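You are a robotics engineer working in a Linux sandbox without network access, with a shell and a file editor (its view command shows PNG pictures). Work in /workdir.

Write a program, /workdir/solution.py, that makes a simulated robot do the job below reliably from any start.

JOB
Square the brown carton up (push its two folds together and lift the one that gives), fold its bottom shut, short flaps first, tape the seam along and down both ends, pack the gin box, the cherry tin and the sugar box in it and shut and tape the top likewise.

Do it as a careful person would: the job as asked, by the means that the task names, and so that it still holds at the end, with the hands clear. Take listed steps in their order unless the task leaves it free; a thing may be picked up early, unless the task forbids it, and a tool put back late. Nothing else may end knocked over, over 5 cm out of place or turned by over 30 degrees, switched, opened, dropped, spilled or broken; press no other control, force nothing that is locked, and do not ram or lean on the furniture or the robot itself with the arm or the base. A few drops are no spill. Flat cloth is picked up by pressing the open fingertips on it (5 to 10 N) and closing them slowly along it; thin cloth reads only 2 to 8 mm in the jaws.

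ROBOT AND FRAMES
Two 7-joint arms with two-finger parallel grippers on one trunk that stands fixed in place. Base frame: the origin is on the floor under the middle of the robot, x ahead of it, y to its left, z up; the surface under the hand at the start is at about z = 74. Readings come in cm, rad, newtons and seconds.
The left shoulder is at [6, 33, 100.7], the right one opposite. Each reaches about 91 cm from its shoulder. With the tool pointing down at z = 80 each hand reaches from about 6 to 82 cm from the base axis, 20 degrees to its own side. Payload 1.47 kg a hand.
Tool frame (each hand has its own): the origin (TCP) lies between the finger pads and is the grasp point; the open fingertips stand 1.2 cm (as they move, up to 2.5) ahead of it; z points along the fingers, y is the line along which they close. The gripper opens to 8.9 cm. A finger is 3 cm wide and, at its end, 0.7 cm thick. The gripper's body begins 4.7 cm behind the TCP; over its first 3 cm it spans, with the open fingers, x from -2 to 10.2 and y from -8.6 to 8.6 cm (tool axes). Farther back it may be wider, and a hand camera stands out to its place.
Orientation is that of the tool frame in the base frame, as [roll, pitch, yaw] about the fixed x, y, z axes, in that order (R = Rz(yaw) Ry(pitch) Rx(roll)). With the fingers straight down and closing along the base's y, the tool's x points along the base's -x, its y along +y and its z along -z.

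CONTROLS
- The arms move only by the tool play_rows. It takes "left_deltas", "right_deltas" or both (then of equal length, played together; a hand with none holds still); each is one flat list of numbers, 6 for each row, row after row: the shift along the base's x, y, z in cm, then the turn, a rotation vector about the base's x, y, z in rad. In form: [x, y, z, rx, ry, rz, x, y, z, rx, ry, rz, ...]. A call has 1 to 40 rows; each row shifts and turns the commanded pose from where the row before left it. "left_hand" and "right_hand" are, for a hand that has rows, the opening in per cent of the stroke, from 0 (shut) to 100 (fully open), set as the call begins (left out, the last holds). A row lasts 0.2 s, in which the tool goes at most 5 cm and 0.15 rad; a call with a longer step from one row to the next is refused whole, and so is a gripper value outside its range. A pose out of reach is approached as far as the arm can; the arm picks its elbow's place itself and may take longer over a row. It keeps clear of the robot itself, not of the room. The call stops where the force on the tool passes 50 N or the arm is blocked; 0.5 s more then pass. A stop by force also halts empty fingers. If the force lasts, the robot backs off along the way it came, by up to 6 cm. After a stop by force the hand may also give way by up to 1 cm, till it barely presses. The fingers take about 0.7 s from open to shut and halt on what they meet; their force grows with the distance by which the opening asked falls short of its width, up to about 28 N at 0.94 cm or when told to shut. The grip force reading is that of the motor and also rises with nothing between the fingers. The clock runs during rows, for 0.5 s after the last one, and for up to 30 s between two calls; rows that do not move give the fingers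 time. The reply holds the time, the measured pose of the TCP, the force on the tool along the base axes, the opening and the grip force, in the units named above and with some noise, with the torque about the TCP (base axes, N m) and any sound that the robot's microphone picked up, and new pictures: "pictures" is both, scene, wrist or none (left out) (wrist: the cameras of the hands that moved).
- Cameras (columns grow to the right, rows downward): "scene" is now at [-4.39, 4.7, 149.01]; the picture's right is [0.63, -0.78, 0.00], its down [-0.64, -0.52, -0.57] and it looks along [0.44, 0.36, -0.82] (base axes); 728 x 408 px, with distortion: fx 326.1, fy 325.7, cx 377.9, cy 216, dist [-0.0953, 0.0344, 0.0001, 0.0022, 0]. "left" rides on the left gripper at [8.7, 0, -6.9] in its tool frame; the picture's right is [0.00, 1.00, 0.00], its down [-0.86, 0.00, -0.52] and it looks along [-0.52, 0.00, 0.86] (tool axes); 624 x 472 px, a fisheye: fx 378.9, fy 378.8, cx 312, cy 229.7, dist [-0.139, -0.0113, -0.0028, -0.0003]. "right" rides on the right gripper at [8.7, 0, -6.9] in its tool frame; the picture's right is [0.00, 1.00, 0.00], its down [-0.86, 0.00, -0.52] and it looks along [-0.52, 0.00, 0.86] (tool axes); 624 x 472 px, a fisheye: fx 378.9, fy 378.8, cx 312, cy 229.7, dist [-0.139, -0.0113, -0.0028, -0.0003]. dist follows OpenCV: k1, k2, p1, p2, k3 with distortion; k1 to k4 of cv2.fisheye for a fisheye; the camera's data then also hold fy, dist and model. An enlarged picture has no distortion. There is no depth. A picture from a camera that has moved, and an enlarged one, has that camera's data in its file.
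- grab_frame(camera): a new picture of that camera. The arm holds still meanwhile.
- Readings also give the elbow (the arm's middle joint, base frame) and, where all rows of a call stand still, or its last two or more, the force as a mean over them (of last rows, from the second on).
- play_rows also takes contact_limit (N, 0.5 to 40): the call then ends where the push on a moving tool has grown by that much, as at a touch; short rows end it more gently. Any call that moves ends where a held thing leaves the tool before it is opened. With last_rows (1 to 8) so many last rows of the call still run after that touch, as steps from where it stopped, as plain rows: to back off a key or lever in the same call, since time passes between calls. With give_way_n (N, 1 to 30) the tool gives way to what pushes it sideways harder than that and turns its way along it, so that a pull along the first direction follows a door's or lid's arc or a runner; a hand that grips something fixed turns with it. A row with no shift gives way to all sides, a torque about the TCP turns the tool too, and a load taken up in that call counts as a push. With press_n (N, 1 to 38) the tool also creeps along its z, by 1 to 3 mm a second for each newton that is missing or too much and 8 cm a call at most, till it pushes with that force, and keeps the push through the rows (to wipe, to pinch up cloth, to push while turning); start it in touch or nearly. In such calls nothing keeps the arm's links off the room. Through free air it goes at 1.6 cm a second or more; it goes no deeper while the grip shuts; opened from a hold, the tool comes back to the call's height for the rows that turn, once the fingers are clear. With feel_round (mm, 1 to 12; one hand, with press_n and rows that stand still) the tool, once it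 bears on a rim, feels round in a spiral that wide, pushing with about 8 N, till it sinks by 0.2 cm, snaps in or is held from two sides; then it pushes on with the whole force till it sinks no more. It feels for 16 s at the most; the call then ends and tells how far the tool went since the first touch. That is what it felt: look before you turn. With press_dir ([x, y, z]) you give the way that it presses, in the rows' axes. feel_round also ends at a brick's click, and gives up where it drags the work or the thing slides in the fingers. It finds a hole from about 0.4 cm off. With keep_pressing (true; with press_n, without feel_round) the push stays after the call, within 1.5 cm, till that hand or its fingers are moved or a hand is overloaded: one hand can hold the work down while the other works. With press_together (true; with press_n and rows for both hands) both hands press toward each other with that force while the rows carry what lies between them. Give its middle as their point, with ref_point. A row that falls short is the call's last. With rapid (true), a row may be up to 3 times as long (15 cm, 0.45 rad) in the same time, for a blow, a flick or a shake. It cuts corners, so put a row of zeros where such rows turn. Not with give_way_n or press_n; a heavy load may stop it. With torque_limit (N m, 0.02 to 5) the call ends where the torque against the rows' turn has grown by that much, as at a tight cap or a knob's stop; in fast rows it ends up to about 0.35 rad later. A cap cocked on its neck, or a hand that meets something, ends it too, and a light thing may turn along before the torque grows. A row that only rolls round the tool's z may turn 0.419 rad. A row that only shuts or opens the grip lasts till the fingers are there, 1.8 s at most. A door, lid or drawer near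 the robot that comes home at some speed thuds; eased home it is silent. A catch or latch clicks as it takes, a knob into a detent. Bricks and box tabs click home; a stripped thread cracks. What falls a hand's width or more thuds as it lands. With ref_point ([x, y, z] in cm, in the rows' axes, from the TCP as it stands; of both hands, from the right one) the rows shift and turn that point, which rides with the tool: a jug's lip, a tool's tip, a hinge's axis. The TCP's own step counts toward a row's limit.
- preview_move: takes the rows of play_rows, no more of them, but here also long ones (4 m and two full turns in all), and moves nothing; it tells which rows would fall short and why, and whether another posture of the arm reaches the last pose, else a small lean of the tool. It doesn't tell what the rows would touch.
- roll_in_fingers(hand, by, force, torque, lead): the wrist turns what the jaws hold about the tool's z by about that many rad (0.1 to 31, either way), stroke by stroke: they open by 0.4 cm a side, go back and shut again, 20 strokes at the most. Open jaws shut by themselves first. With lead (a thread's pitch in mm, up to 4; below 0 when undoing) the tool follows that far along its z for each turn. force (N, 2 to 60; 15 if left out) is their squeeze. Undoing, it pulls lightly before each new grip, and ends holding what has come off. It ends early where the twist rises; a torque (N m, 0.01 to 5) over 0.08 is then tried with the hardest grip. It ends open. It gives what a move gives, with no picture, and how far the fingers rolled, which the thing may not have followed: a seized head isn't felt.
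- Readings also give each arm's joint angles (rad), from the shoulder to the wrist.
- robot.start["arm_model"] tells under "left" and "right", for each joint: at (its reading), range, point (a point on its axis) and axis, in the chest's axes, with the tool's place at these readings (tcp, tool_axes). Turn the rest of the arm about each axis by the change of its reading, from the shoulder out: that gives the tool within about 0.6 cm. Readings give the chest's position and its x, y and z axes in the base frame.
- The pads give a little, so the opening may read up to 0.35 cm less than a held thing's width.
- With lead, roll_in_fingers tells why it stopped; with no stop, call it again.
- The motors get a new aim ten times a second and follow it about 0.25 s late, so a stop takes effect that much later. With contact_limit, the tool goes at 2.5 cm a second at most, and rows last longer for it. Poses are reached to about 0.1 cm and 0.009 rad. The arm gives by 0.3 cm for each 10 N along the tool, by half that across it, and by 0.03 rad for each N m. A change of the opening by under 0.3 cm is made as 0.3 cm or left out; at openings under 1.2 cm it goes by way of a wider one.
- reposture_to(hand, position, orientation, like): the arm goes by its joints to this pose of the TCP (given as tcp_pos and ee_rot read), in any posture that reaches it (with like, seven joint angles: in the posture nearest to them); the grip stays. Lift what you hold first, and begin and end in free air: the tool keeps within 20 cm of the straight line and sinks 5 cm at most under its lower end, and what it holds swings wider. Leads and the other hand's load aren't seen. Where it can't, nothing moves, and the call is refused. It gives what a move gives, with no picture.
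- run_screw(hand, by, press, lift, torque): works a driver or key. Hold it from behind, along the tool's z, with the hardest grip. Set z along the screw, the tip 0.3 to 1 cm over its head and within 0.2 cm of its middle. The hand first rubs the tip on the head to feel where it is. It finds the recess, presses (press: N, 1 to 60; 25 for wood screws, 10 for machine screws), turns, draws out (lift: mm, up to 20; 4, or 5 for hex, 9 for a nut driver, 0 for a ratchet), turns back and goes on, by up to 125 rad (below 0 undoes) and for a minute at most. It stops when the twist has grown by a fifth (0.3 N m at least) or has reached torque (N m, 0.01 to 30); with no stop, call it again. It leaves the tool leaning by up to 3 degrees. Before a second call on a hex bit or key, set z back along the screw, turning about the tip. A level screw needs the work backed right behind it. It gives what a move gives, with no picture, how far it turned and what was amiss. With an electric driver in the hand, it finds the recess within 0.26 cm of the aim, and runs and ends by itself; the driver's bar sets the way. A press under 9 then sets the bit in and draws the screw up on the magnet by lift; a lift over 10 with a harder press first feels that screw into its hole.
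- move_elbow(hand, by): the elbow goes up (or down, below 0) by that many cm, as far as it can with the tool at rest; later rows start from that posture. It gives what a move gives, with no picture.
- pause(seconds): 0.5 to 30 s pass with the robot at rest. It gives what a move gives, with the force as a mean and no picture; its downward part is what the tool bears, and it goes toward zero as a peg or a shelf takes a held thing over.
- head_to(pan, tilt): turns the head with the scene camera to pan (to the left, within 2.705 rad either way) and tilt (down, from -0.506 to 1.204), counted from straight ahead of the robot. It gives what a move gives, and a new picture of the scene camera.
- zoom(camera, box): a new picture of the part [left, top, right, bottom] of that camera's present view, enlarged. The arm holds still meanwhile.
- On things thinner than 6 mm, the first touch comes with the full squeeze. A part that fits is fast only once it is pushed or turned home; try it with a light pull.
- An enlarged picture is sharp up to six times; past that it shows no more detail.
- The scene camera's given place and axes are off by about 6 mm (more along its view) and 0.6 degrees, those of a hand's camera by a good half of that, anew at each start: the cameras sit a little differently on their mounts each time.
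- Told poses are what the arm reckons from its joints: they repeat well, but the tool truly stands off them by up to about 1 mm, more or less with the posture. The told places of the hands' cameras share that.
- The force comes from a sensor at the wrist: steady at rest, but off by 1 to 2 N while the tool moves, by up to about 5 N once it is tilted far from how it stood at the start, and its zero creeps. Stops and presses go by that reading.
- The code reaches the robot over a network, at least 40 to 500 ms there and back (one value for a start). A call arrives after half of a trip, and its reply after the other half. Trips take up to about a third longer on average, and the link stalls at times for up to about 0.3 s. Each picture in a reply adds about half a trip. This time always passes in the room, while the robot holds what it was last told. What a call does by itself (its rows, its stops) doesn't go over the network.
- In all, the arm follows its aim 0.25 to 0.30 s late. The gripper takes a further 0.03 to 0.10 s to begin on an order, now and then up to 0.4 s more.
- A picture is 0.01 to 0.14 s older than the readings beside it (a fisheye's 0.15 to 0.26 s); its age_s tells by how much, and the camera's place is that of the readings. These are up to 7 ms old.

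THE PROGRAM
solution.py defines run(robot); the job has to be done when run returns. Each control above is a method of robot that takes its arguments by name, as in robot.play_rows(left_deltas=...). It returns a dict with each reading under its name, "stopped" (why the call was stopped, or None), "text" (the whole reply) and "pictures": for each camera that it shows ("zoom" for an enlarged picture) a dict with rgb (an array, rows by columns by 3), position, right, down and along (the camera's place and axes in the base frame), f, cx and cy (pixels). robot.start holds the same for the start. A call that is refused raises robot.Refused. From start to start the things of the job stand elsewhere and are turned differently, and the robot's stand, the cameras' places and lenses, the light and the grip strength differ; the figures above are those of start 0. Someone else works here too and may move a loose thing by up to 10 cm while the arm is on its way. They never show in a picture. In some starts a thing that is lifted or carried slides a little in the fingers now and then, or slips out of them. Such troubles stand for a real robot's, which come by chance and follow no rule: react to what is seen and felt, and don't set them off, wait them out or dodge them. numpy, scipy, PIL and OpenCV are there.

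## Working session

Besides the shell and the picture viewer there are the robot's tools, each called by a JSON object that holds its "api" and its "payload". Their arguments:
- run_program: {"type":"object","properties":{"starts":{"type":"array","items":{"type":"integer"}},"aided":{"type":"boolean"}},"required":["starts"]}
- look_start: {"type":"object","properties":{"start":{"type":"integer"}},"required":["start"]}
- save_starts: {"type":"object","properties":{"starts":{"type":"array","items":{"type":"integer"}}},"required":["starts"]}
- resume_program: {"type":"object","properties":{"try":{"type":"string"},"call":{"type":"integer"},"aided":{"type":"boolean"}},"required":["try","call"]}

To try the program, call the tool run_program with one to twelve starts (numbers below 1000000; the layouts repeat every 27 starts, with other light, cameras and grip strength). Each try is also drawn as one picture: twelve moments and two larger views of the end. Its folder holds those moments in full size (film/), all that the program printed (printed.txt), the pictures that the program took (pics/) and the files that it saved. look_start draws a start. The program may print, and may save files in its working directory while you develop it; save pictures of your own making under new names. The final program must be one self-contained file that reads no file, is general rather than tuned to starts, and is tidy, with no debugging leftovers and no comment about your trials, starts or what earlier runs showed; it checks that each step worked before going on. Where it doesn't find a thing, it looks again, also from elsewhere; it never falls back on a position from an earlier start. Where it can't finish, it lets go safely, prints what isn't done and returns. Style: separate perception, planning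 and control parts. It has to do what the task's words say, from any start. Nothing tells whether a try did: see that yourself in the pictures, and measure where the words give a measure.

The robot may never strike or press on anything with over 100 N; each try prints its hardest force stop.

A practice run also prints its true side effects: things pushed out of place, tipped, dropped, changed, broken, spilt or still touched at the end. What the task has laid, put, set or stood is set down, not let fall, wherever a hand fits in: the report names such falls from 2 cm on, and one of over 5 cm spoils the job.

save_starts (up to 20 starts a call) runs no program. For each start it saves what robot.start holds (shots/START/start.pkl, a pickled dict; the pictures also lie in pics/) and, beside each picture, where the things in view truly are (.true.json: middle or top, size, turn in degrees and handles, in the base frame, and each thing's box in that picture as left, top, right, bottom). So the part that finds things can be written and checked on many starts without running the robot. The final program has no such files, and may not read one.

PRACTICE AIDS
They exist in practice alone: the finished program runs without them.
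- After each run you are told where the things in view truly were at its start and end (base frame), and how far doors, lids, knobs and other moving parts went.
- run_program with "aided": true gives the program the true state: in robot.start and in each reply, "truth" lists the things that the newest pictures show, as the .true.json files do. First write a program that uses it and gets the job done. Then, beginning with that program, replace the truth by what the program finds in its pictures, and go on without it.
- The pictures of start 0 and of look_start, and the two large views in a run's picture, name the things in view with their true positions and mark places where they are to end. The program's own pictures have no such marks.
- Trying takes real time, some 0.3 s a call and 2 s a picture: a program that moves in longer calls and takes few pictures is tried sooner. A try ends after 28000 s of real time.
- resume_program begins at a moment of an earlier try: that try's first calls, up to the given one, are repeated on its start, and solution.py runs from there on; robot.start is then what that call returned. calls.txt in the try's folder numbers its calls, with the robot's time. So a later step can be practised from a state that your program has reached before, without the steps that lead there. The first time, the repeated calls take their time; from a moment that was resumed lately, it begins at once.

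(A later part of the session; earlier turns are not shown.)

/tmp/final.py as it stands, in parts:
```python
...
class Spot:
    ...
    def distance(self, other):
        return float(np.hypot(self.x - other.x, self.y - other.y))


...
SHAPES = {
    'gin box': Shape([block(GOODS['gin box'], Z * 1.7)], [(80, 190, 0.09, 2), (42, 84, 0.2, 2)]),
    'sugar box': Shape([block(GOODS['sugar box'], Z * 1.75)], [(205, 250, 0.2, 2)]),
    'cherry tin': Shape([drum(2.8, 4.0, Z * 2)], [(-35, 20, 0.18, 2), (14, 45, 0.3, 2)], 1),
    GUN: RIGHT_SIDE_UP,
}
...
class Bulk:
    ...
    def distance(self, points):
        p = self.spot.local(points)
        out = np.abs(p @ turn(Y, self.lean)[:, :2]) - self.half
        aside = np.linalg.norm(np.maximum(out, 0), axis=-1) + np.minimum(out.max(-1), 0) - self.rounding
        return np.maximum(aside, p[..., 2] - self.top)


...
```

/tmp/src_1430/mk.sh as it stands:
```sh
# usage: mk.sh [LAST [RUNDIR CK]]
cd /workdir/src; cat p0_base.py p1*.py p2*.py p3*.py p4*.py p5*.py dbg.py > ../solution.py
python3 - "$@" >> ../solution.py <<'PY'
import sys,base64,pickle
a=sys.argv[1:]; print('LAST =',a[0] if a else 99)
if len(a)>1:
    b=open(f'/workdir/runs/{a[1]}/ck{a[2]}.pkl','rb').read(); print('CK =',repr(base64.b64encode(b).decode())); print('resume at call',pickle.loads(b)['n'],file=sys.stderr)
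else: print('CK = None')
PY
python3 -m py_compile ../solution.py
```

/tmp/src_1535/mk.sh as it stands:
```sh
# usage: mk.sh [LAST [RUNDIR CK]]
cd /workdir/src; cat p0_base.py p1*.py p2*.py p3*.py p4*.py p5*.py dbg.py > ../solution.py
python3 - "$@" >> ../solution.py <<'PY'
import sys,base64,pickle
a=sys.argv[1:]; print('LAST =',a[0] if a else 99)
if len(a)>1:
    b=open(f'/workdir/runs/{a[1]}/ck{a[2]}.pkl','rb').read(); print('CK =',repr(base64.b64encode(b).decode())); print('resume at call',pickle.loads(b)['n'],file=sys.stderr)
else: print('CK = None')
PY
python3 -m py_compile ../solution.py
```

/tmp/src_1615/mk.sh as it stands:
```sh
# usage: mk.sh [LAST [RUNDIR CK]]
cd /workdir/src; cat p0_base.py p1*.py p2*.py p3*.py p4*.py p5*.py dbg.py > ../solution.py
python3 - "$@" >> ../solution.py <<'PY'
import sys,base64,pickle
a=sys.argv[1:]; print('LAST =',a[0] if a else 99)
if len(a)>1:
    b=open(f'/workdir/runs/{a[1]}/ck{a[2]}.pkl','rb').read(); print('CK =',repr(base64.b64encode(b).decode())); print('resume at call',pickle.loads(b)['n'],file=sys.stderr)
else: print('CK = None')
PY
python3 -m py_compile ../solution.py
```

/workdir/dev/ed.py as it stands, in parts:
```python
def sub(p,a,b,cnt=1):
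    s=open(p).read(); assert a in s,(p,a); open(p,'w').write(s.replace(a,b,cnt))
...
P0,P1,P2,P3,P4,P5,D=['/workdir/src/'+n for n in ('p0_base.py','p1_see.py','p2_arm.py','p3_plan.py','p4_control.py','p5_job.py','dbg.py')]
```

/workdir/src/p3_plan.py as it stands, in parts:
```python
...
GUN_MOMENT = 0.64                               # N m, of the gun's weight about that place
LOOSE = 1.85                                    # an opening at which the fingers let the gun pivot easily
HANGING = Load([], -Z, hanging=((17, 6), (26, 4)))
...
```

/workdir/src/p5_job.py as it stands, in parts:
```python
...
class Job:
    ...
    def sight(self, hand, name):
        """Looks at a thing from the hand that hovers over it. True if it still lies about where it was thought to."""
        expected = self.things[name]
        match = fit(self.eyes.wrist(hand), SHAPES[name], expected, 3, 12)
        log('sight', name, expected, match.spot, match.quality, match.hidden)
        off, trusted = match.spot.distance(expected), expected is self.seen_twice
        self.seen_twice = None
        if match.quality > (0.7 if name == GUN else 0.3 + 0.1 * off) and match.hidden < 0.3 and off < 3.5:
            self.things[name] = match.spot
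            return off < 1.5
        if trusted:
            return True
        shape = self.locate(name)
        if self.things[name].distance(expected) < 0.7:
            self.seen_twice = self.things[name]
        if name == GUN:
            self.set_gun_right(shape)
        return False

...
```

{"api": "run_program", "payload": {"starts": [0,5,9,14,17,18,21,26], "aided": true}}

```text
start 0: the program ran to its end; ended at 311 s after 182 calls; force stops 0; side effects: none; picture: runs/084_start0/film.png
truly, at the start (base frame, cm): brown carton middle [39.5, 23.5, 74.2], turned -70.0 degrees; gin box middle [53.4, 53.3, 75.7], turned -89.0 degrees; brown carton inside top [35.4, 21.9, 82.3], turned -70.0 degrees; cherry tin middle [39.7, 45.9, 76.0], turned -32.0 degrees; sugar box middle [62.4, 52.1, 75.7], turned -66.0 degrees; brown carton back wall middle [45.1, 8.5, 75.1], turned to 178.0 degrees (shut 90.0, open 0.0); brown carton back top flap middle [53.7, 11.7, 75.1], turned to 0.0 degrees (shut 90.0, open 0.0); brown carton back bottom flap middle [36.5, 5.3, 75.1], turned to 0.0 degrees (shut 90.0, open 0.0); brown carton left bottom flap middle [29.9, 24.2, 74.8], turned to 0.0 degrees (shut 90.0, open 0.0); brown carton left wall middle [38.1, 27.2, 74.8], turned to 2.0 degrees (shut 90.0, open 0.0); brown carton front top flap middle [48.1, 26.6, 74.2], turned to 0.0 degrees (shut 90.0, open 0.0); brown carton front bottom flap middle [31.0, 20.3, 74.2], turned to 0.0 degrees (shut 90.0, open 0.0); red tape gun middle [53.2, -12.4, 76.9], turned -11.0 degrees; brown carton left top flap middle [46.3, 30.3, 74.8], turned to 0.0 degrees (shut 90.0, open 0.0)
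truly, at the end (base frame, cm): brown carton middle [38.0, 24.9, 74.2], turned -67.0 degrees; gin box middle [53.4, 53.3, 75.7], turned -89.0 degrees; brown carton inside top [33.9, 23.2, 82.3], turned -67.0 degrees; cherry tin middle [39.7, 45.9, 76.0], turned -32.0 degrees; sugar box middle [62.4, 52.1, 75.7], turned -66.0 degrees; brown carton left bottom flap middle [28.4, 25.2, 74.8], turned to 0.1 degrees (shut 90.0, open 0.0); brown carton left wall middle [36.4, 28.6, 74.8], turned to 2.0 degrees (shut 90.0, open 0.0); brown carton front bottom flap middle [29.6, 21.4, 74.2], turned to 0.0 degrees (shut 90.0, open 0.0)
truly, parts that move: brown carton back wall turns from 90 (shut) to 0 (open) degrees: 178 at the start, 178 to 178 on the way, 178 at the end; brown carton back top flap turns from 90 (shut) to 0 (open) degrees: 0 at the start, 0 to 0.5 on the way, 0.5 at the end; brown carton back bottom flap turns from 90 (shut) to 0 (open) degrees: 0 at the start, 0 to 0.5 on the way, 0.4 at the end; brown carton left bottom flap turns from 90 (shut) to 0 (open) degrees: 0 at the start, 0 to 0.1 on the way, 0.1 at the end; brown carton left wall turns from 90 (shut) to 0 (open) degrees: 2 at the start, 2 to 2 on the way, 2 at the end; brown carton front top flap turns from 90 (shut) to 0 (open) degrees: 0 at the start, 0 to 0 on the way, -0 at the end; brown carton front bottom flap turns from 90 (shut) to 0 (open) degrees: 0 at the start, 0 to 0 on the way, 0 at the end; brown carton left top flap turns from 90 (shut) to 0 (open) degrees: 0 at the start, 0 to 0 on the way, 0 at the end
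SOUND 43 the right wrist leant on something, up to 27 N [0.056, -0.937, 0.0, 2.178, 0.0, 1.899, -0.202] [-1.709, -1.471, 2.258, 2.517, 0.281, -1.648, 2.457]
SOUND 44 the right wrist leant on something, up to 5 N [0.056, -0.937, 0.0, 2.178, 0.0, 1.899, -0.202] [-1.703, -1.457, 2.246, 2.527, 0.269, -1.648, 2.459]
TRUE MOVE 47 red tape gun [54.1 -5.2 78.2] [53.9 -6.  76.9] -10.0 0
Beginning a step anew: there is no getting at the handle of the tape gun.
The gun is back 0 194.1
SOUND 134 heard: thud
The gun is back 1 311.0
END after 0 survey call 182 real 601

start 5: the program ran to its end; ended at 315 s after 152 calls; force stops 0; side effects: none; picture: runs/084_start5/film.png
truly, at the start (base frame, cm): brown carton middle [51.1, 7.3, 74.2], turned -78.0 degrees; gin box middle [66.4, 32.5, 75.7], turned 91.0 degrees; brown carton inside top [46.7, 6.4, 82.3], turned -78.0 degrees; cherry tin middle [50.6, 28.6, 76.0], turned 68.0 degrees; sugar box middle [50.4, 39.0, 75.7], turned -62.0 degrees; brown carton back bottom flap middle [45.5, -10.3, 75.1], turned to 0.0 degrees (shut 90.0, open 0.0); brown carton back wall middle [54.5, -8.3, 75.1], turned to 178.0 degrees (shut 90.0, open 0.0); brown carton front bottom flap middle [42.2, 5.4, 74.2], turned to 0.0 degrees (shut 90.0, open 0.0); brown carton left bottom flap middle [41.7, 9.4, 74.8], turned to 0.0 degrees (shut 90.0, open 0.0); brown carton left wall middle [50.2, 11.2, 74.8], turned to 2.0 degrees (shut 90.0, open 0.0); brown carton back top flap middle [63.4, -6.4, 75.1], turned to 0.0 degrees (shut 90.0, open 0.0); brown carton front top flap middle [60.0, 9.3, 74.2], turned to 0.0 degrees (shut 90.0, open 0.0); brown carton left top flap middle [58.8, 13.1, 74.8], turned to 0.0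 degrees (shut 90.0, open 0.0); red tape gun middle [66.6, -25.7, 76.9], turned -17.0 degrees
truly, at the end (base frame, cm): brown carton middle [49.9, 7.8, 74.2], turned -74.0 degrees; gin box middle [66.4, 32.5, 75.7], turned 91.0 degrees; brown carton inside top [45.6, 6.6, 82.4], turned -74.0 degrees; cherry tin middle [50.6, 28.6, 76.0], turned 68.0 degrees; sugar box middle [50.4, 39.0, 75.7], turned -62.0 degrees
truly, parts that move: brown carton back bottom flap turns from 90 (shut) to 0 (open) degrees: 0 at the start, -0.1 to 0 on the way, -0.1 at the end; brown carton back wall turns from 90 (shut) to 0 (open) degrees: 178 at the start, 178 to 178 on the way, 178 at the end; brown carton front bottom flap turns from 90 (shut) to 0 (open) degrees: 0 at the start, 0 to 0.1 on the way, 0.1 at the end; brown carton left bottom flap turns from 90 (shut) to 0 (open) degrees: 0 at the start, 0 to 0.2 on the way, 0.2 at the end; brown carton left wall turns from 90 (shut) to 0 (open) degrees: 2 at the start, 2 to 2 on the way, 2 at the end; brown carton back top flap turns from 90 (shut) to 0 (open) degrees: 0 at the start, 0 to 0.7 on the way, 0.7 at the end; brown carton front top flap turns from 90 (shut) to 0 (open) degrees: 0 at the start, 0 to 0.1 on the way, 0.1 at the end; brown carton left top flap turns from 90 (shut) to 0 (open) degrees: 0 at the start, 0 to 0.3 on the way, 0.3 at the end
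SOUND 43 the right wrist leant on something, up to 72 N [-0.049, -0.934, 0.04, 2.176, 0.035, 1.902, -0.276] [-1.459, 1.983, 1.302, 2.183, -3.068, 0.363, 2.405]
While dropping a move did not get to its end: stopped in row 5 (right hand): the arm was blocked (hand on something outside); the commanded pose is now the measured one
SOUND 44 the right wrist leant on something, up to 16 N [-0.047, -0.935, 0.04, 2.176, 0.035, 1.902, -0.276] [-1.457, 1.979, 1.304, 2.182, -3.056, 0.367, 2.396]
The gun is back 0 171.7
SOUND 104 heard: thud
The gun is back 1 314.0
END after 0 survey call 152 real 599

start 9: the program ran to its end; ended at 426 s after 202 calls; force stops 0; side effects: none; picture: runs/084_start9/film.png
truly, at the start (base frame, cm): gin box middle [65.4, 31.1, 75.7], turned -21.0 degrees; brown carton inside top [59.9, 10.3, 82.3], turned -100.0 degrees; cherry tin middle [55.7, 41.2, 76.0], turned -155.0 degrees; sugar box middle [51.5, 30.5, 75.7], turned 89.0 degrees; brown carton back bottom flap middle [52.4, -4.5, 75.1], turned to 0.0 degrees (shut 90.0, open 0.0); brown carton back wall middle [61.4, -6.2, 75.1], turned to 178.0 degrees (shut 90.0, open 0.0); brown carton front bottom flap middle [55.3, 11.2, 74.2], turned to 0.0 degrees (shut 90.0, open 0.0); brown carton left bottom flap middle [56.4, 15.1, 74.8], turned to 0.0 degrees (shut 90.0, open 0.0); brown carton left wall middle [65.0, 13.5, 74.8], turned to 2.0 degrees (shut 90.0, open 0.0); brown carton back top flap middle [70.3, -7.8, 75.1], turned to 0.0 degrees (shut 90.0, open 0.0); brown carton front top flap middle [73.2, 7.9, 74.2], turned to 0.0 degrees (shut 90.0, open 0.0); brown carton left top flap middle [73.6, 11.9, 74.8], turned to 0.0 degrees (shut 90.0,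 open 0.0)
truly, at the end (base frame, cm): brown carton middle [64.2, 10.4, 74.2], turned -106.0 degrees; gin box middle [65.4, 31.1, 75.7], turned -21.0 degrees; brown carton inside top [59.9, 11.6, 82.3], turned -106.0 degrees; cherry tin middle [55.7, 41.2, 76.0], turned -155.0 degrees; sugar box middle [51.5, 30.5, 75.7], turned 89.0 degrees
truly, parts that move: brown carton back bottom flap turns from 90 (shut) to 0 (open) degrees: 0 at the start, 0 to 0.1 on the way, 0.1 at the end; brown carton back wall turns from 90 (shut) to 0 (open) degrees: 178 at the start, 178 to 178 on the way, 178 at the end; brown carton front bottom flap turns from 90 (shut) to 0 (open) degrees: 0 at the start, 0 to 0.2 on the way, 0.2 at the end; brown carton left bottom flap turns from 90 (shut) to 0 (open) degrees: 0 at the start, 0 to 0.1 on the way, 0.1 at the end; brown carton left wall turns from 90 (shut) to 0 (open) degrees: 2 at the start, 2 to 2 on the way, 2 at the end; brown carton back top flap turns from 90 (shut) to 0 (open) degrees: 0 at the start, 0 to 0.8 on the way, 0.5 at the end; brown carton front top flap turns from 90 (shut) to 0 (open) degrees: 0 at the start, 0 to 0 on the way, 0 at the end; brown carton left top flap turns from 90 (shut) to 0 (open) degrees: 0 at the start, 0 to 0.3 on the way, 0.3 at the end
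The gun is back 0 179.8
SOUND 101 heard: thud
Beginning a step anew: something is in the way of a hand.
Beginning a step anew: something is in the way of a hand.
The gun is back 1 424.9
END after 0 survey call 202 real 679

start 14: the program ran to its end; ended at 298 s after 141 calls; force stops 0; side effects: none; picture: runs/084_start14/film.png
truly, at the start (base frame, cm): brown carton middle [61.2, 14.7, 74.2], turned -62.0 degrees; gin box middle [74.7, 40.0, 75.7], turned -42.0 degrees; brown carton inside top [57.3, 12.6, 82.3], turned -62.0 degrees; cherry tin middle [62.3, 44.8, 76.0], turned 44.0 degrees; sugar box middle [54.1, 35.9, 75.7], turned -90.0 degrees; brown carton back bottom flap middle [60.5, -3.7, 75.1], turned to 0.0 degrees (shut 90.0, open 0.0); brown carton front bottom flap middle [53.1, 10.5, 74.2], turned to 0.0 degrees (shut 90.0, open 0.0); brown carton left bottom flap middle [51.6, 14.2, 74.8], turned to 0.0 degrees (shut 90.0, open 0.0); brown carton back wall middle [68.6, 0.5, 75.1], turned to 178.0 degrees (shut 90.0, open 0.0); brown carton left wall middle [59.4, 18.3, 74.8], turned to 2.0 degrees (shut 90.0, open 0.0); red tape gun middle [69.9, -20.8, 76.9], turned 13.0 degrees; brown carton left top flap middle [67.1, 22.3, 74.8], turned to 0.0 degrees (shut 90.0, open 0.0); brown carton back top flap middle [76.7, 4.7, 75.1], turned to 0.0 degrees (shut 90.0, open 0.0); brown carton front top flap middle [69.3, 18.9, 74.2], turned to 0.0 degrees (shut 90.0, open 0.0)
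truly, at the end (base frame, cm): brown carton middle [61.2, 15.5, 74.2], turned -63.0 degrees; gin box middle [74.7, 40.0, 75.7], turned -42.0 degrees; brown carton inside top [57.2, 13.5, 82.3], turned -63.0 degrees; cherry tin middle [62.3, 44.8, 76.0], turned 44.0 degrees; sugar box middle [54.1, 35.9, 75.7], turned -90.0 degrees
truly, parts that move: brown carton back bottom flap turns from 90 (shut) to 0 (open) degrees: 0 at the start, 0 to 0.4 on the way, 0.4 at the end; brown carton front bottom flap turns from 90 (shut) to 0 (open) degrees: 0 at the start, 0 to 0 on the way, 0 at the end; brown carton left bottom flap turns from 90 (shut) to 0 (open) degrees: 0 at the start, 0 to 0.1 on the way, 0.1 at the end; brown carton back wall turns from 90 (shut) to 0 (open) degrees: 178 at the start, 178 to 178 on the way, 178 at the end; brown carton left wall turns from 90 (shut) to 0 (open) degrees: 2 at the start, 2 to 2 on the way, 2 at the end; brown carton left top flap turns from 90 (shut) to 0 (open) degrees: 0 at the start, 0 to 0.1 on the way, 0.1 at the end; brown carton back top flap turns from 90 (shut) to 0 (open) degrees: 0 at the start, 0 to 0 on the way, 0 at the end; brown carton front top flap turns from 90 (shut) to 0 (open) degrees: 0 at the start, 0 to 0 on the way, 0 at the end
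TRUE MOVE 47 red tape gun [ 68.3 -13.8  78.8] [ 68.2 -14.8  77.4] 21.0 5
The gun is back 0 164.3
SOUND 96 heard: thud
The gun is back 1 297.2
END after 0 survey call 141 real 534

start 17: the program ran to its end; ended at 427 s after 219 calls; force stops 0; side effects: none; picture: runs/084_start17/film.png
truly, at the start (base frame, cm): brown carton middle [50.8, 13.4, 74.2], turned -75.0 degrees; gin box middle [72.8, 44.0, 75.7], turned -76.0 degrees; brown carton inside top [46.5, 12.3, 82.3], turned -75.0 degrees; cherry tin middle [44.6, 40.4, 76.0], turned 12.0 degrees; sugar box middle [44.5, 32.6, 75.7], turned -3.0 degrees; brown carton back bottom flap middle [46.1, -4.4, 75.1], turned to 0.0 degrees (shut 90.0, open 0.0); brown carton front bottom flap middle [41.9, 11.0, 74.2], turned to 0.0 degrees (shut 90.0, open 0.0); brown carton back wall middle [54.9, -2.0, 75.1], turned to 178.0 degrees (shut 90.0, open 0.0); brown carton left bottom flap middle [41.3, 15.0, 74.8], turned to 0.0 degrees (shut 90.0, open 0.0); brown carton left wall middle [49.7, 17.3, 74.8], turned to 2.0 degrees (shut 90.0, open 0.0); brown carton back top flap middle [63.8, 0.4, 75.1], turned to 0.0 degrees (shut 90.0, open 0.0); brown carton front top flap middle [59.6, 15.8, 74.2], turned to 0.0 degrees (shut 90.0, open 0.0); brown carton left top flap middle [58.2, 19.6, 74.8], turned to 0.0 degrees (shut 90.0, open 0.0); red tape gun middle [58.6, -20.3, 76.9], turned 3.0 degrees
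truly, at the end (base frame, cm): gin box middle [72.8, 44.0, 75.7], turned -76.0 degrees; brown carton inside top [46.2, 14.8, 82.4], turned -79.0 degrees; cherry tin middle [44.6, 40.4, 76.0], turned 12.0 degrees; sugar box middle [44.5, 32.6, 75.7], turned -3.0 degrees
truly, parts that move: brown carton back bottom flap turns from 90 (shut) to 0 (open) degrees: 0 at the start, 0 to 0 on the way, 0 at the end; brown carton front bottom flap turns from 90 (shut) to 0 (open) degrees: 0 at the start, 0 to 0 on the way, -0 at the end; brown carton back wall turns from 90 (shut) to 0 (open) degrees: 178 at the start, 178 to 178 on the way, 178 at the end; brown carton left bottom flap turns from 90 (shut) to 0 (open) degrees: 0 at the start, 0 to 0.1 on the way, 0.1 at the end; brown carton left wall turns from 90 (shut) to 0 (open) degrees: 2 at the start, 2 to 2 on the way, 2 at the end; brown carton back top flap turns from 90 (shut) to 0 (open) degrees: 0 at the start, 0 to 0.3 on the way, 0.3 at the end; brown carton front top flap turns from 90 (shut) to 0 (open) degrees: 0 at the start, 0 to 0 on the way, 0 at the end; brown carton left top flap turns from 90 (shut) to 0 (open) degrees: 0 at the start, 0 to 0.1 on the way, 0.1 at the end
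The gun is back 0 144.9
SOUND 98 heard: thud
Beginning a step anew: the tape gun is not between the fingers.
Beginning a step anew: the tape gun is not between the fingers.
The gun is back 1 426.8
END after 0 survey call 219 real 750

start 18: the program ran to its end; ended at 326 s after 187 calls; force stops 0; side effects: none; picture: runs/084_start18/film.png
truly, at the start (base frame, cm): brown carton middle [37.8, 24.4, 74.2], turned -92.0 degrees; gin box middle [58.6, 54.4, 75.7], turned 1.0 degrees; brown carton inside top [33.4, 24.6, 82.3], turned -92.0 degrees; cherry tin middle [39.1, 51.5, 76.0], turned -19.0 degrees; sugar box middle [28.7, 46.4, 75.7], turned 6.0 degrees; brown carton left bottom flap middle [29.3, 28.8, 74.8], turned to 0.0 degrees (shut 90.0, open 0.0); brown carton left wall middle [38.0, 28.4, 74.8], turned to 2.0 degrees (shut 90.0, open 0.0); brown carton left top flap middle [46.7, 28.0, 74.8], turned to 0.0 degrees (shut 90.0, open 0.0); brown carton front bottom flap middle [28.7, 24.8, 74.2], turned to 0.0 degrees (shut 90.0, open 0.0); brown carton back wall middle [37.2, 8.4, 75.1], turned to 178.0 degrees (shut 90.0, open 0.0); brown carton back top flap middle [46.3, 8.0, 75.1], turned to 0.0 degrees (shut 90.0, open 0.0); brown carton back bottom flap middle [28.0, 8.8, 75.1], turned to 0.0 degrees (shut 90.0, open 0.0); brown carton front top flap middle [46.9, 24.0, 74.2], turned to 0.0 degrees (shut 90.0, open 0.0); red tape gun middle [47.4, -10.4, 76.9], turned -19.0 degrees; leaflet middle [75.3, 16.8, 87.3], turned -89.0 degrees
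truly, at the end (base frame, cm): gin box middle [58.6, 54.4, 75.7], turned 1.0 degrees; brown carton inside top [31.4, 26.0, 82.4], turned -85.0 degrees; cherry tin middle [39.1, 51.5, 76.0], turned -19.0 degrees; sugar box middle [28.7, 46.4, 75.7], turned 6.0 degrees; brown carton left bottom flap middle [26.7, 29.6, 74.8], turned to 0.2 degrees (shut 90.0, open 0.0); brown carton front bottom flap middle [26.7, 25.5, 74.2], turned to -0.0 degrees (shut 90.0, open 0.0); brown carton left wall middle [35.4, 30.4, 74.8], turned to 2.0 degrees (shut 90.0, open 0.0)
truly, parts that move: brown carton left bottom flap turns from 90 (shut) to 0 (open) degrees: 0 at the start, 0 to 0.2 on the way, 0.2 at the end; brown carton left wall turns from 90 (shut) to 0 (open) degrees: 2 at the start, 2 to 2 on the way, 2 at the end; brown carton left top flap turns from 90 (shut) to 0 (open) degrees: 0 at the start, -0.3 to 0 on the way, -0.3 at the end; brown carton front bottom flap turns from 90 (shut) to 0 (open) degrees: 0 at the start, -0.1 to 0 on the way, -0 at the end; brown carton back wall turns from 90 (shut) to 0 (open) degrees: 178 at the start, 178 to 178 on the way, 178 at the end; brown carton back top flap turns from 90 (shut) to 0 (open) degrees: 0 at the start, 0 to 0.5 on the way, 0.4 at the end; brown carton back bottom flap turns from 90 (shut) to 0 (open) degrees: 0 at the start, 0 to 0.2 on the way, 0.2 at the end; brown carton front top flap turns from 90 (shut) to 0 (open) degrees: 0 at the start, 0 to 0.5 on the way, 0.4 at the end
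SOUND 40 the right wrist leant on something, up to 52 N [0.058, -0.935, -0.002, 2.178, 0.003, 1.899, -0.202] [-1.222, -1.44, 2.173, 2.763, 0.438, -1.3, 2.653]
While dropping a move did not get to its end: stopped in row 5 (right hand): the arm was blocked (hand on something outside); the commanded pose is now the measured one
The gun is back 0 143.7
SOUND 100 heard: thud
Beginning a step anew: something is in the way of a hand.
Beginning a step anew: something is in the way of a hand.
The gun has to swing [ 0.07 -0.47  0.48  2.74 -0.34  0.09  0.68]
The gun is back 1 326.2
END after 0 survey call 187 real 576

start 21: the program ran to its end; ended at 410 s after 216 calls; force stops 0; side effects: none; picture: runs/084_start21/film.png
truly, at the start (base frame, cm): brown carton middle [40.7, 19.7, 74.2], turned -98.0 degrees; gin box middle [62.6, 33.8, 75.7], turned -96.0 degrees; brown carton inside top [36.3, 20.3, 82.3], turned -98.0 degrees; cherry tin middle [50.6, 44.9, 76.0], turned -48.0 degrees; sugar box middle [39.5, 46.9, 75.7], turned -95.0 degrees; brown carton back top flap middle [47.6, 2.7, 75.1], turned to 0.0 degrees (shut 90.0, open 0.0); brown carton back wall middle [38.6, 3.9, 75.1], turned to 178.0 degrees (shut 90.0, open 0.0); red tape gun middle [52.9, -17.4, 76.9], turned 14.0 degrees; brown carton back bottom flap middle [29.5, 5.1, 75.1], turned to 0.0 degrees (shut 90.0, open 0.0); brown carton left wall middle [41.2, 23.7, 74.8], turned to 2.0 degrees (shut 90.0, open 0.0); brown carton front top flap middle [49.8, 18.5, 74.2], turned to 0.0 degrees (shut 90.0, open 0.0); brown carton left bottom flap middle [32.6, 24.9, 74.8], turned to 0.0 degrees (shut 90.0, open 0.0); brown carton left top flap middle [49.9, 22.5, 74.8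], turned to 0.0 degrees (shut 90.0, open 0.0); brown carton front bottom flap middle [31.7, 20.9, 74.2], turned to 0.0 degrees (shut 90.0, open 0.0); leaflet middle [79.8, 17.4, 87.3], turned -87.0 degrees
truly, at the end (base frame, cm): gin box middle [62.6, 33.8, 75.7], turned -96.0 degrees; brown carton inside top [36.3, 20.4, 82.3], turned -98.0 degrees; cherry tin middle [50.6, 44.9, 76.0], turned -48.0 degrees; sugar box middle [39.5, 46.9, 75.7], turned -95.0 degrees; brown carton left bottom flap middle [32.6, 24.9, 74.8], turned to 0.0 degrees (shut 90.0, open 0.0); brown carton front bottom flap middle [31.7, 21.0, 74.2], turned to 0.0 degrees (shut 90.0, open 0.0)
truly, parts that move: brown carton back top flap turns from 90 (shut) to 0 (open) degrees: 0 at the start, 0 to 0.5 on the way, 0.5 at the end; brown carton back wall turns from 90 (shut) to 0 (open) degrees: 178 at the start, 178 to 178 on the way, 178 at the end; brown carton back bottom flap turns from 90 (shut) to 0 (open) degrees: 0 at the start, 0 to 0 on the way, 0 at the end; brown carton left wall turns from 90 (shut) to 0 (open) degrees: 2 at the start, 2 to 2 on the way, 2 at the end; brown carton front top flap turns from 90 (shut) to 0 (open) degrees: 0 at the start, 0 to 0.1 on the way, 0.1 at the end; brown carton left bottom flap turns from 90 (shut) to 0 (open) degrees: 0 at the start, 0 to 0 on the way, 0 at the end; brown carton left top flap turns from 90 (shut) to 0 (open) degrees: 0 at the start, 0 to 0 on the way, 0 at the end; brown carton front bottom flap turns from 90 (shut) to 0 (open) degrees: 0 at the start, 0 to 0 on the way, 0 at the end
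TRUE MOVE 46 red tape gun [ 51.3 -10.3  78.9] [ 51.2 -11.9  77. ] 15.0 1
The gun has to swing [-0.1  -0.51  0.69  2.74  0.75  0.08 -0.35]
The gun is back 0 146.6
SOUND 102 heard: thud
Beginning a step anew: something is in the way of a hand.
Beginning a step anew: something is in the way of a hand.
The posture was refused right [-0.03 -0.94  0.01  2.18  0.01  1.9  -0.28] [ 0.67 -0.13 -0.59  3.03 -0.3  -0.55 -0.01]
The gun is back 1 409.9
END after 0 survey call 216 real 678

start 26: the program ran to its end; ended at 353 s after 148 calls; force stops 0; side effects: none; picture: runs/084_start26/film.png
truly, at the start (base frame, cm): gin box middle [71.9, 44.2, 75.7], turned 48.0 degrees; brown carton inside top [50.5, 20.4, 82.3], turned -101.0 degrees; cherry tin middle [60.6, 45.9, 76.0], turned 19.0 degrees; sugar box middle [43.3, 44.1, 75.7], turned -117.0 degrees; brown carton back bottom flap middle [42.9, 5.6, 75.1], turned to 0.0 degrees (shut 90.0, open 0.0); brown carton back wall middle [51.8, 3.9, 75.1], turned to 178.0 degrees (shut 90.0, open 0.0); brown carton front bottom flap middle [45.9, 21.3, 74.2], turned to 0.0 degrees (shut 90.0, open 0.0); brown carton back top flap middle [60.8, 2.1, 75.1], turned to 0.0 degrees (shut 90.0, open 0.0); brown carton left bottom flap middle [47.1, 25.2, 74.8], turned to 0.0 degrees (shut 90.0, open 0.0); brown carton left wall middle [55.7, 23.5, 74.8], turned to 2.0 degrees (shut 90.0, open 0.0); brown carton front top flap middle [63.9, 17.8, 74.2], turned to 0.0 degrees (shut 90.0, open 0.0); brown carton left top flap middle [64.2, 21.8, 74.8], turned to 0.0 degrees (shut 90.0, open 0.0); red tape gun middle [56.7, -21.8, 76.9], turned -2.0 degrees
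truly, at the end (base frame, cm): gin box middle [71.9, 44.2, 75.7], turned 48.0 degrees; brown carton inside top [49.6, 22.8, 82.3], turned -97.0 degrees; cherry tin middle [60.6, 45.9, 76.0], turned 19.0 degrees; sugar box middle [43.3, 44.1, 75.7], turned -117.0 degrees
truly, parts that move: brown carton back bottom flap turns from 90 (shut) to 0 (open) degrees: 0 at the start, 0 to 0.1 on the way, 0.1 at the end; brown carton back wall turns from 90 (shut) to 0 (open) degrees: 178 at the start, 178 to 178 on the way, 178 at the end; brown carton front bottom flap turns from 90 (shut) to 0 (open) degrees: 0 at the start, 0 to 0 on the way, 0 at the end; brown carton back top flap turns from 90 (shut) to 0 (open) degrees: 0 at the start, 0 to 0.4 on the way, 0.4 at the end; brown carton left bottom flap turns from 90 (shut) to 0 (open) degrees: 0 at the start, 0 to 0.3 on the way, 0.3 at the end; brown carton left wall turns from 90 (shut) to 0 (open) degrees: 2 at the start, 2 to 2 on the way, 2 at the end; brown carton front top flap turns from 90 (shut) to 0 (open) degrees: 0 at the start, -0.1 to 0 on the way, -0 at the end; brown carton left top flap turns from 90 (shut) to 0 (open) degrees: 0 at the start, 0 to 0.4 on the way, 0.4 at the end
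SOUND 42 the right forearm leant on something, up to 28 N [0.059, -0.937, 0.002, 2.178, -0.002, 1.899, -0.202] [2.056, -1.344, -2.363, 2.573, -0.878, -0.869, 0.447]
While dropping a move did not get to its end: stopped in row 5 (right hand): the arm was blocked; the commanded pose is now the measured one
SOUND 43 the right forearm leant on something, up to 11 N [0.059, -0.937, 0.002, 2.178, -0.002, 1.899, -0.202] [2.056, -1.342, -2.36, 2.573, -0.874, -0.867, 0.449]
SOUND 44 the right forearm leant on something, up to 6 N [0.059, -0.937, 0.002, 2.178, -0.002, 1.899, -0.202] [2.056, -1.342, -2.36, 2.573, -0.874, -0.867, 0.449]
SOUND 45 the right forearm leant on something, up to 7 N [0.059, -0.937, 0.002, 2.178, -0.002, 1.899, -0.202] [1.422, -0.833, -1.395, 2.758, -0.607, -0.469, 0.983]
TRUE MOVE 45 red tape gun [ 56.8 -19.4  80.7] [ 57.5 -11.   77. ] -5.0 1
Beginning a step anew: a move did not get to its end: stopped in row 2 (right hand): the held thing left the tool; the commanded pose is now the measured one.
The gun is back 0 202.0
SOUND 108 heard: thud
Beginning a step anew: the tape gun is not between the fingers.
Beginning a step anew: the tape gun is not between the fingers.
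The gun is back 1 352.6
END after 0 survey call 148 real 604
```

```bash
cd /workdir; for s in 17 26 9 21 18; do echo "#### $s"; awk '/== drop 1/{f=1} f' runs/084_start$s/log.txt | grep -a "^find\|^  gun (\|^hoist \|^Beginning\|^shove \|missed\|gun is back\|FAILED\|^lay out\|in take_gun\|in hoist_gun" | cut -c1-110 | head -22; done; for d in runs/084_start*; do grep -a -A1 "^hoisted" $d/log.txt | grep -a "^  gun" | sed 's/.*\], \(-\?[0-9.]*\), \([0-9]*\), .*/\2/' | tr '\n' ' '; done
```

```text
#### 17
find tape gun (50.1 -28.1 1.8) 0.83 upturned 
hoist (50.1 -28.1 1.8)
missed with 3.4
Beginning a step anew: the tape gun is not between the fingers.
  File "solution.py", line 2044, in hoist_gun
find tape gun (50.0 -27.9 2.3) 0.79 upturned 
hoist (50.0 -27.9 2.3)
missed with 3.33
Beginning a step anew: the tape gun is not between the fingers.
  File "solution.py", line 2044, in hoist_gun
find tape gun (50.0 -27.8 2.3) 0.77 upturned 
shove (50.0 -27.8 2.3) [-1.39  7.88  0.  ] 1 (8, 0)
  gun ([56.8, -19.1, 76.9], 4.0, 180, [[47.4, -18.1, 76.9]])
find tape gun (47.8 -17.9 1.9) 0.78 upturned 
hoist (47.8 -17.9 1.9)
  gun ([44.0, -19.5, 96.7], 38.0, 91, [[43.7, -18.0, 106.1]])
lay out (49.6 -22.6 3.6) 1.01 [-0.18  0.    0.01]
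  gun ([59.0, -20.4, 96.7], -145.0, 91, [[59.3, -22.0, 106.0]])
  gun ([77.4, -19.2, 92.1], 1.0, 79, [[75.7, -21.0, 101.3]])
  gun ([60.9, -20.2, 78.5], 3.0, 6, [[51.7, -22.5, 79.5]])
  gun ([60.5, -20.1, 76.9], 3.0, 0, [[51.3, -22.4, 76.9]])
The gun is back 1 426.8
#### 26
find tape gun (46.3 -24.9 -9.1) 0.86 upturned 
hoist (46.3 -24.9 -9.1)
missed with 3.2
Beginning a step anew: the tape gun is not between the fingers.
  File "solution.py", line 2044, in hoist_gun
find tape gun (46.4 -25.0 -7.6) 0.88 upturned 
hoist (46.4 -25.0 -7.6)
missed with 3.25
Beginning a step anew: the tape gun is not between the fingers.
  File "solution.py", line 2044, in hoist_gun
The gun is back 1 352.6
#### 9
find tape gun (66.7 -35.3 10.5) 0.92  
Beginning a step anew: something is in the way of a hand.
  File "solution.py", line 2135, in take_gun
Beginning a step anew: something is in the way of a hand.
  File "solution.py", line 2135, in take_gun
find tape gun (66.6 -35.4 10.8) 0.92  
shove (66.6 -35.4 10.8) [-18.79   6.84   0.  ] 1 (8, 0)
  gun ([56.7, -25.2, 76.9], 10.0, 0, [[47.8, -28.5, 76.9]])
find tape gun (48.0 -28.6 10.8) 0.96  
The gun is back 1 424.9
#### 21
find tape gun (40.2 -24.5 22.0) 0.69 upturned 
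hoist (40.2 -24.5 22.0)
Beginning a step anew: something is in the way of a hand.
  File "solution.py", line 2043, in hoist_gun
find tape gun (40.2 -24.5 21.9) 0.69 upturned 
hoist (40.2 -24.5 21.9)
Beginning a step anew: something is in the way of a hand.
  File "solution.py", line 2043, in hoist_gun
find tape gun (40.2 -24.5 22.0) 0.69 upturned 
shove (40.2 -24.5 22.0) [6.13 5.14 0.  ] 1 (8, 0)
  gun ([55.2, -17.2, 76.9], 27.0, 180, [[46.0, -19.8, 76.9]])
find tape gun (46.0 -19.4 22.6) 0.7 upturned 
hoist (46.0 -19.4 22.6)
  gun ([45.7, -21.2, 97.2], 26.0, 103, [[43.1, -20.5, 106.3]])
lay out (44.3 -21.3 14.7) -9.98 [-0.02 -0.12  0.01]
  gun ([50.1, -18.2, 97.2], -164.0, 103, [[52.5, -19.3, 106.3]])
  gun ([70.5, -12.7, 92.3], 15.0, 78, [[69.1, -14.9, 101.5]])
  gun ([54.2, -17.1, 78.3], 14.0, 6, [[45.6, -21.1, 79.3]])
  gun ([53.9, -17.2, 76.9], 14.0, 0, [[45.2, -21.2, 76.9]])
The gun is back 1 409.9
#### 18
find tape gun (34.2 -21.5 13.9) 0.95  
hoist (34.2 -21.5 13.9)
Beginning a step anew: something is in the way of a hand.
  File "solution.py", line 2043, in hoist_gun
Beginning a step anew: something is in the way of a hand.
  File "solution.py", line 2135, in take_gun
find tape gun (34.2 -21.5 14.0) 0.95  
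shove (34.2 -21.5 14.0) [ 6.   10.39  0.  ] -1 (8, 0)
  gun ([49.3, -7.3, 76.9], 14.0, 0, [[40.6, -11.2, 76.9]])
find tape gun (40.6 -11.1 14.1) 0.94  
The gun is back 1 326.2
90 91 91 103 94 
```

```bash
cd /workdir && grep -a -A2 "^STOP" runs/084_start21/log.txt | cut -c1-170 | sed -n 1,14p; awk '/== drop 1/{f=1} f' runs/084_start26/log.txt | grep -av "^  File\|^    \|^swing\|Traceback" | cut -c1-170 | tail -14; ls runs/084_start21/pics | tail -32 | grep png | tr '\n' ' '
```

```text
STOP stopped in row 5 (right hand): the force on the tool changed by as much as was asked; the commanded pose now lies on the row's line, as far along as the tool got
at t 73.1 | l [23.01, 32.03, 116.0] F[0.1, 0.1, -0.2] w8.9 | r [47.45, -16.3, 81.71] F[0.9, -0.1, -3.2] w2.21
dropping t 73.9 | l [23.01, 32.02, 115.99] F[0.1, 0.0, -0.3] w8.9 | r [47.43, -16.33, 82.13] F[0.0, -0.5, -4.1] w2.21
--
STOP stopped in row 16 (right hand): the force on the tool changed by as much as was asked; the commanded pose now lies on the row's line, as far along as the tool got
at t 203.8 | l [22.99, 32.03, 116.0] F[-0.2, 0.2, -0.1] w8.9 | r [37.87, -25.48, 81.97] F[-0.3, 0.0, 1.2] w5.47
Beginning a step anew: something is in the way of a hand.
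--
STOP stopped in row 16 (right hand): the force on the tool changed by as much as was asked; the commanded pose now lies on the row's line, as far along as the tool got
at t 243.1 | l [22.99, 32.03, 116.0] F[-0.1, 0.3, 0.1] w8.9 | r [37.84, -25.57, 81.96] F[0.2, 0.0, -0.1] w5.47
Beginning a step anew: something is in the way of a hand.
--
STOP stopped in row 4 (right hand): the force on the tool changed by as much as was asked; the commanded pose now lies on the row's line, as far along as the tool got
at t 281.0 | l [22.99, 32.02, 116.0] F[0.0, 0.5, -0.1] w8.9 | r [52.26, -20.04, 82.47] F[0.3, -0.3, 0.8] w0.0
missed with 3.25
Beginning a step anew: the tape gun is not between the fingers.
<run_path>.Trouble: the tape gun is not between the fingers

TROUBLE t 323.8 | l [23.0, 32.0, 116.03] F[0.3, 0.1, 0.0] w8.88 | r [43.81, -24.65, 78.74] F[0.5, 0.2, 0.3] w5.47
  # TROUBLE bW=178 rW=2 | None
  repo 142 right [ 0.21 -0.31  0.    2.17  0.    1.28 -2.79] -> [ 0.04 -0.94 -0.01  2.18 -0.01  1.9  -0.24] off 0.01 max 2.56 dt 4.1 clear 13.6 ['stops so far: 1']
  repo 143 right [ 0.04 -0.94 -0.01  2.18 -0.01  1.9  -0.24] -> [-1.38 -0.61  1.46  2.77 -0.71 -0.46  1.23] off 0.03 max 2.36 dt 4.6 clear 12.2 ['stops so far: 1']
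sight tape gun (46.4 -25.0 -7.6) (46.2 -25.2 -32.3) 0.41 0.05
  repo 146 right [-1.37 -0.61  1.46  2.77 -0.71 -0.46  1.23] -> [-0.67 -0.77  0.72  2.48 -0.36  0.72  0.5 ] off 0.01 max 1.18 dt 3.3 clear 12.3 ['stops so far: 1']
  repo 147 right [-0.67 -0.77  0.72  2.48 -0.36  0.72  0.5 ] -> [ 0.04 -0.94 -0.01  2.18 -0.01  1.9  -0.24] off 0.00 max 1.18 dt 2.4 clear 17.2 ['stops so far: 1']
  gun None
The gun is back 1 352.6
END after 0 survey call 148 real 604
154_scene.png 163_right.png 165_zoom.png 166_scene.png 179_scene.png 185_zoom.png 194_scene.png 198_scene.png 200_scene.png 204_scene.png 215_scene.png 218_right.png 229_right.png 235_right.png 245_right.png 248_scene.png 
```

```bash
cd /workdir && python3 - <<'E'
exec(open('/workdir/dev/ed.py').read())
sub(P3,"LOOSE = 1.85 ","LOOSE = 1.75 ")
sub(P5,"if self.things[name].distance(expected) < 0.7:","if shape is SHAPES[name] and self.things[name].distance(expected) < 0.7:")
E
python3 src/final.py /tmp/final_test.py; wc -l /tmp/final_test.py; sh src/mk.sh
```

```text
2374 lines; long: []
2373 /tmp/final_test.py
```

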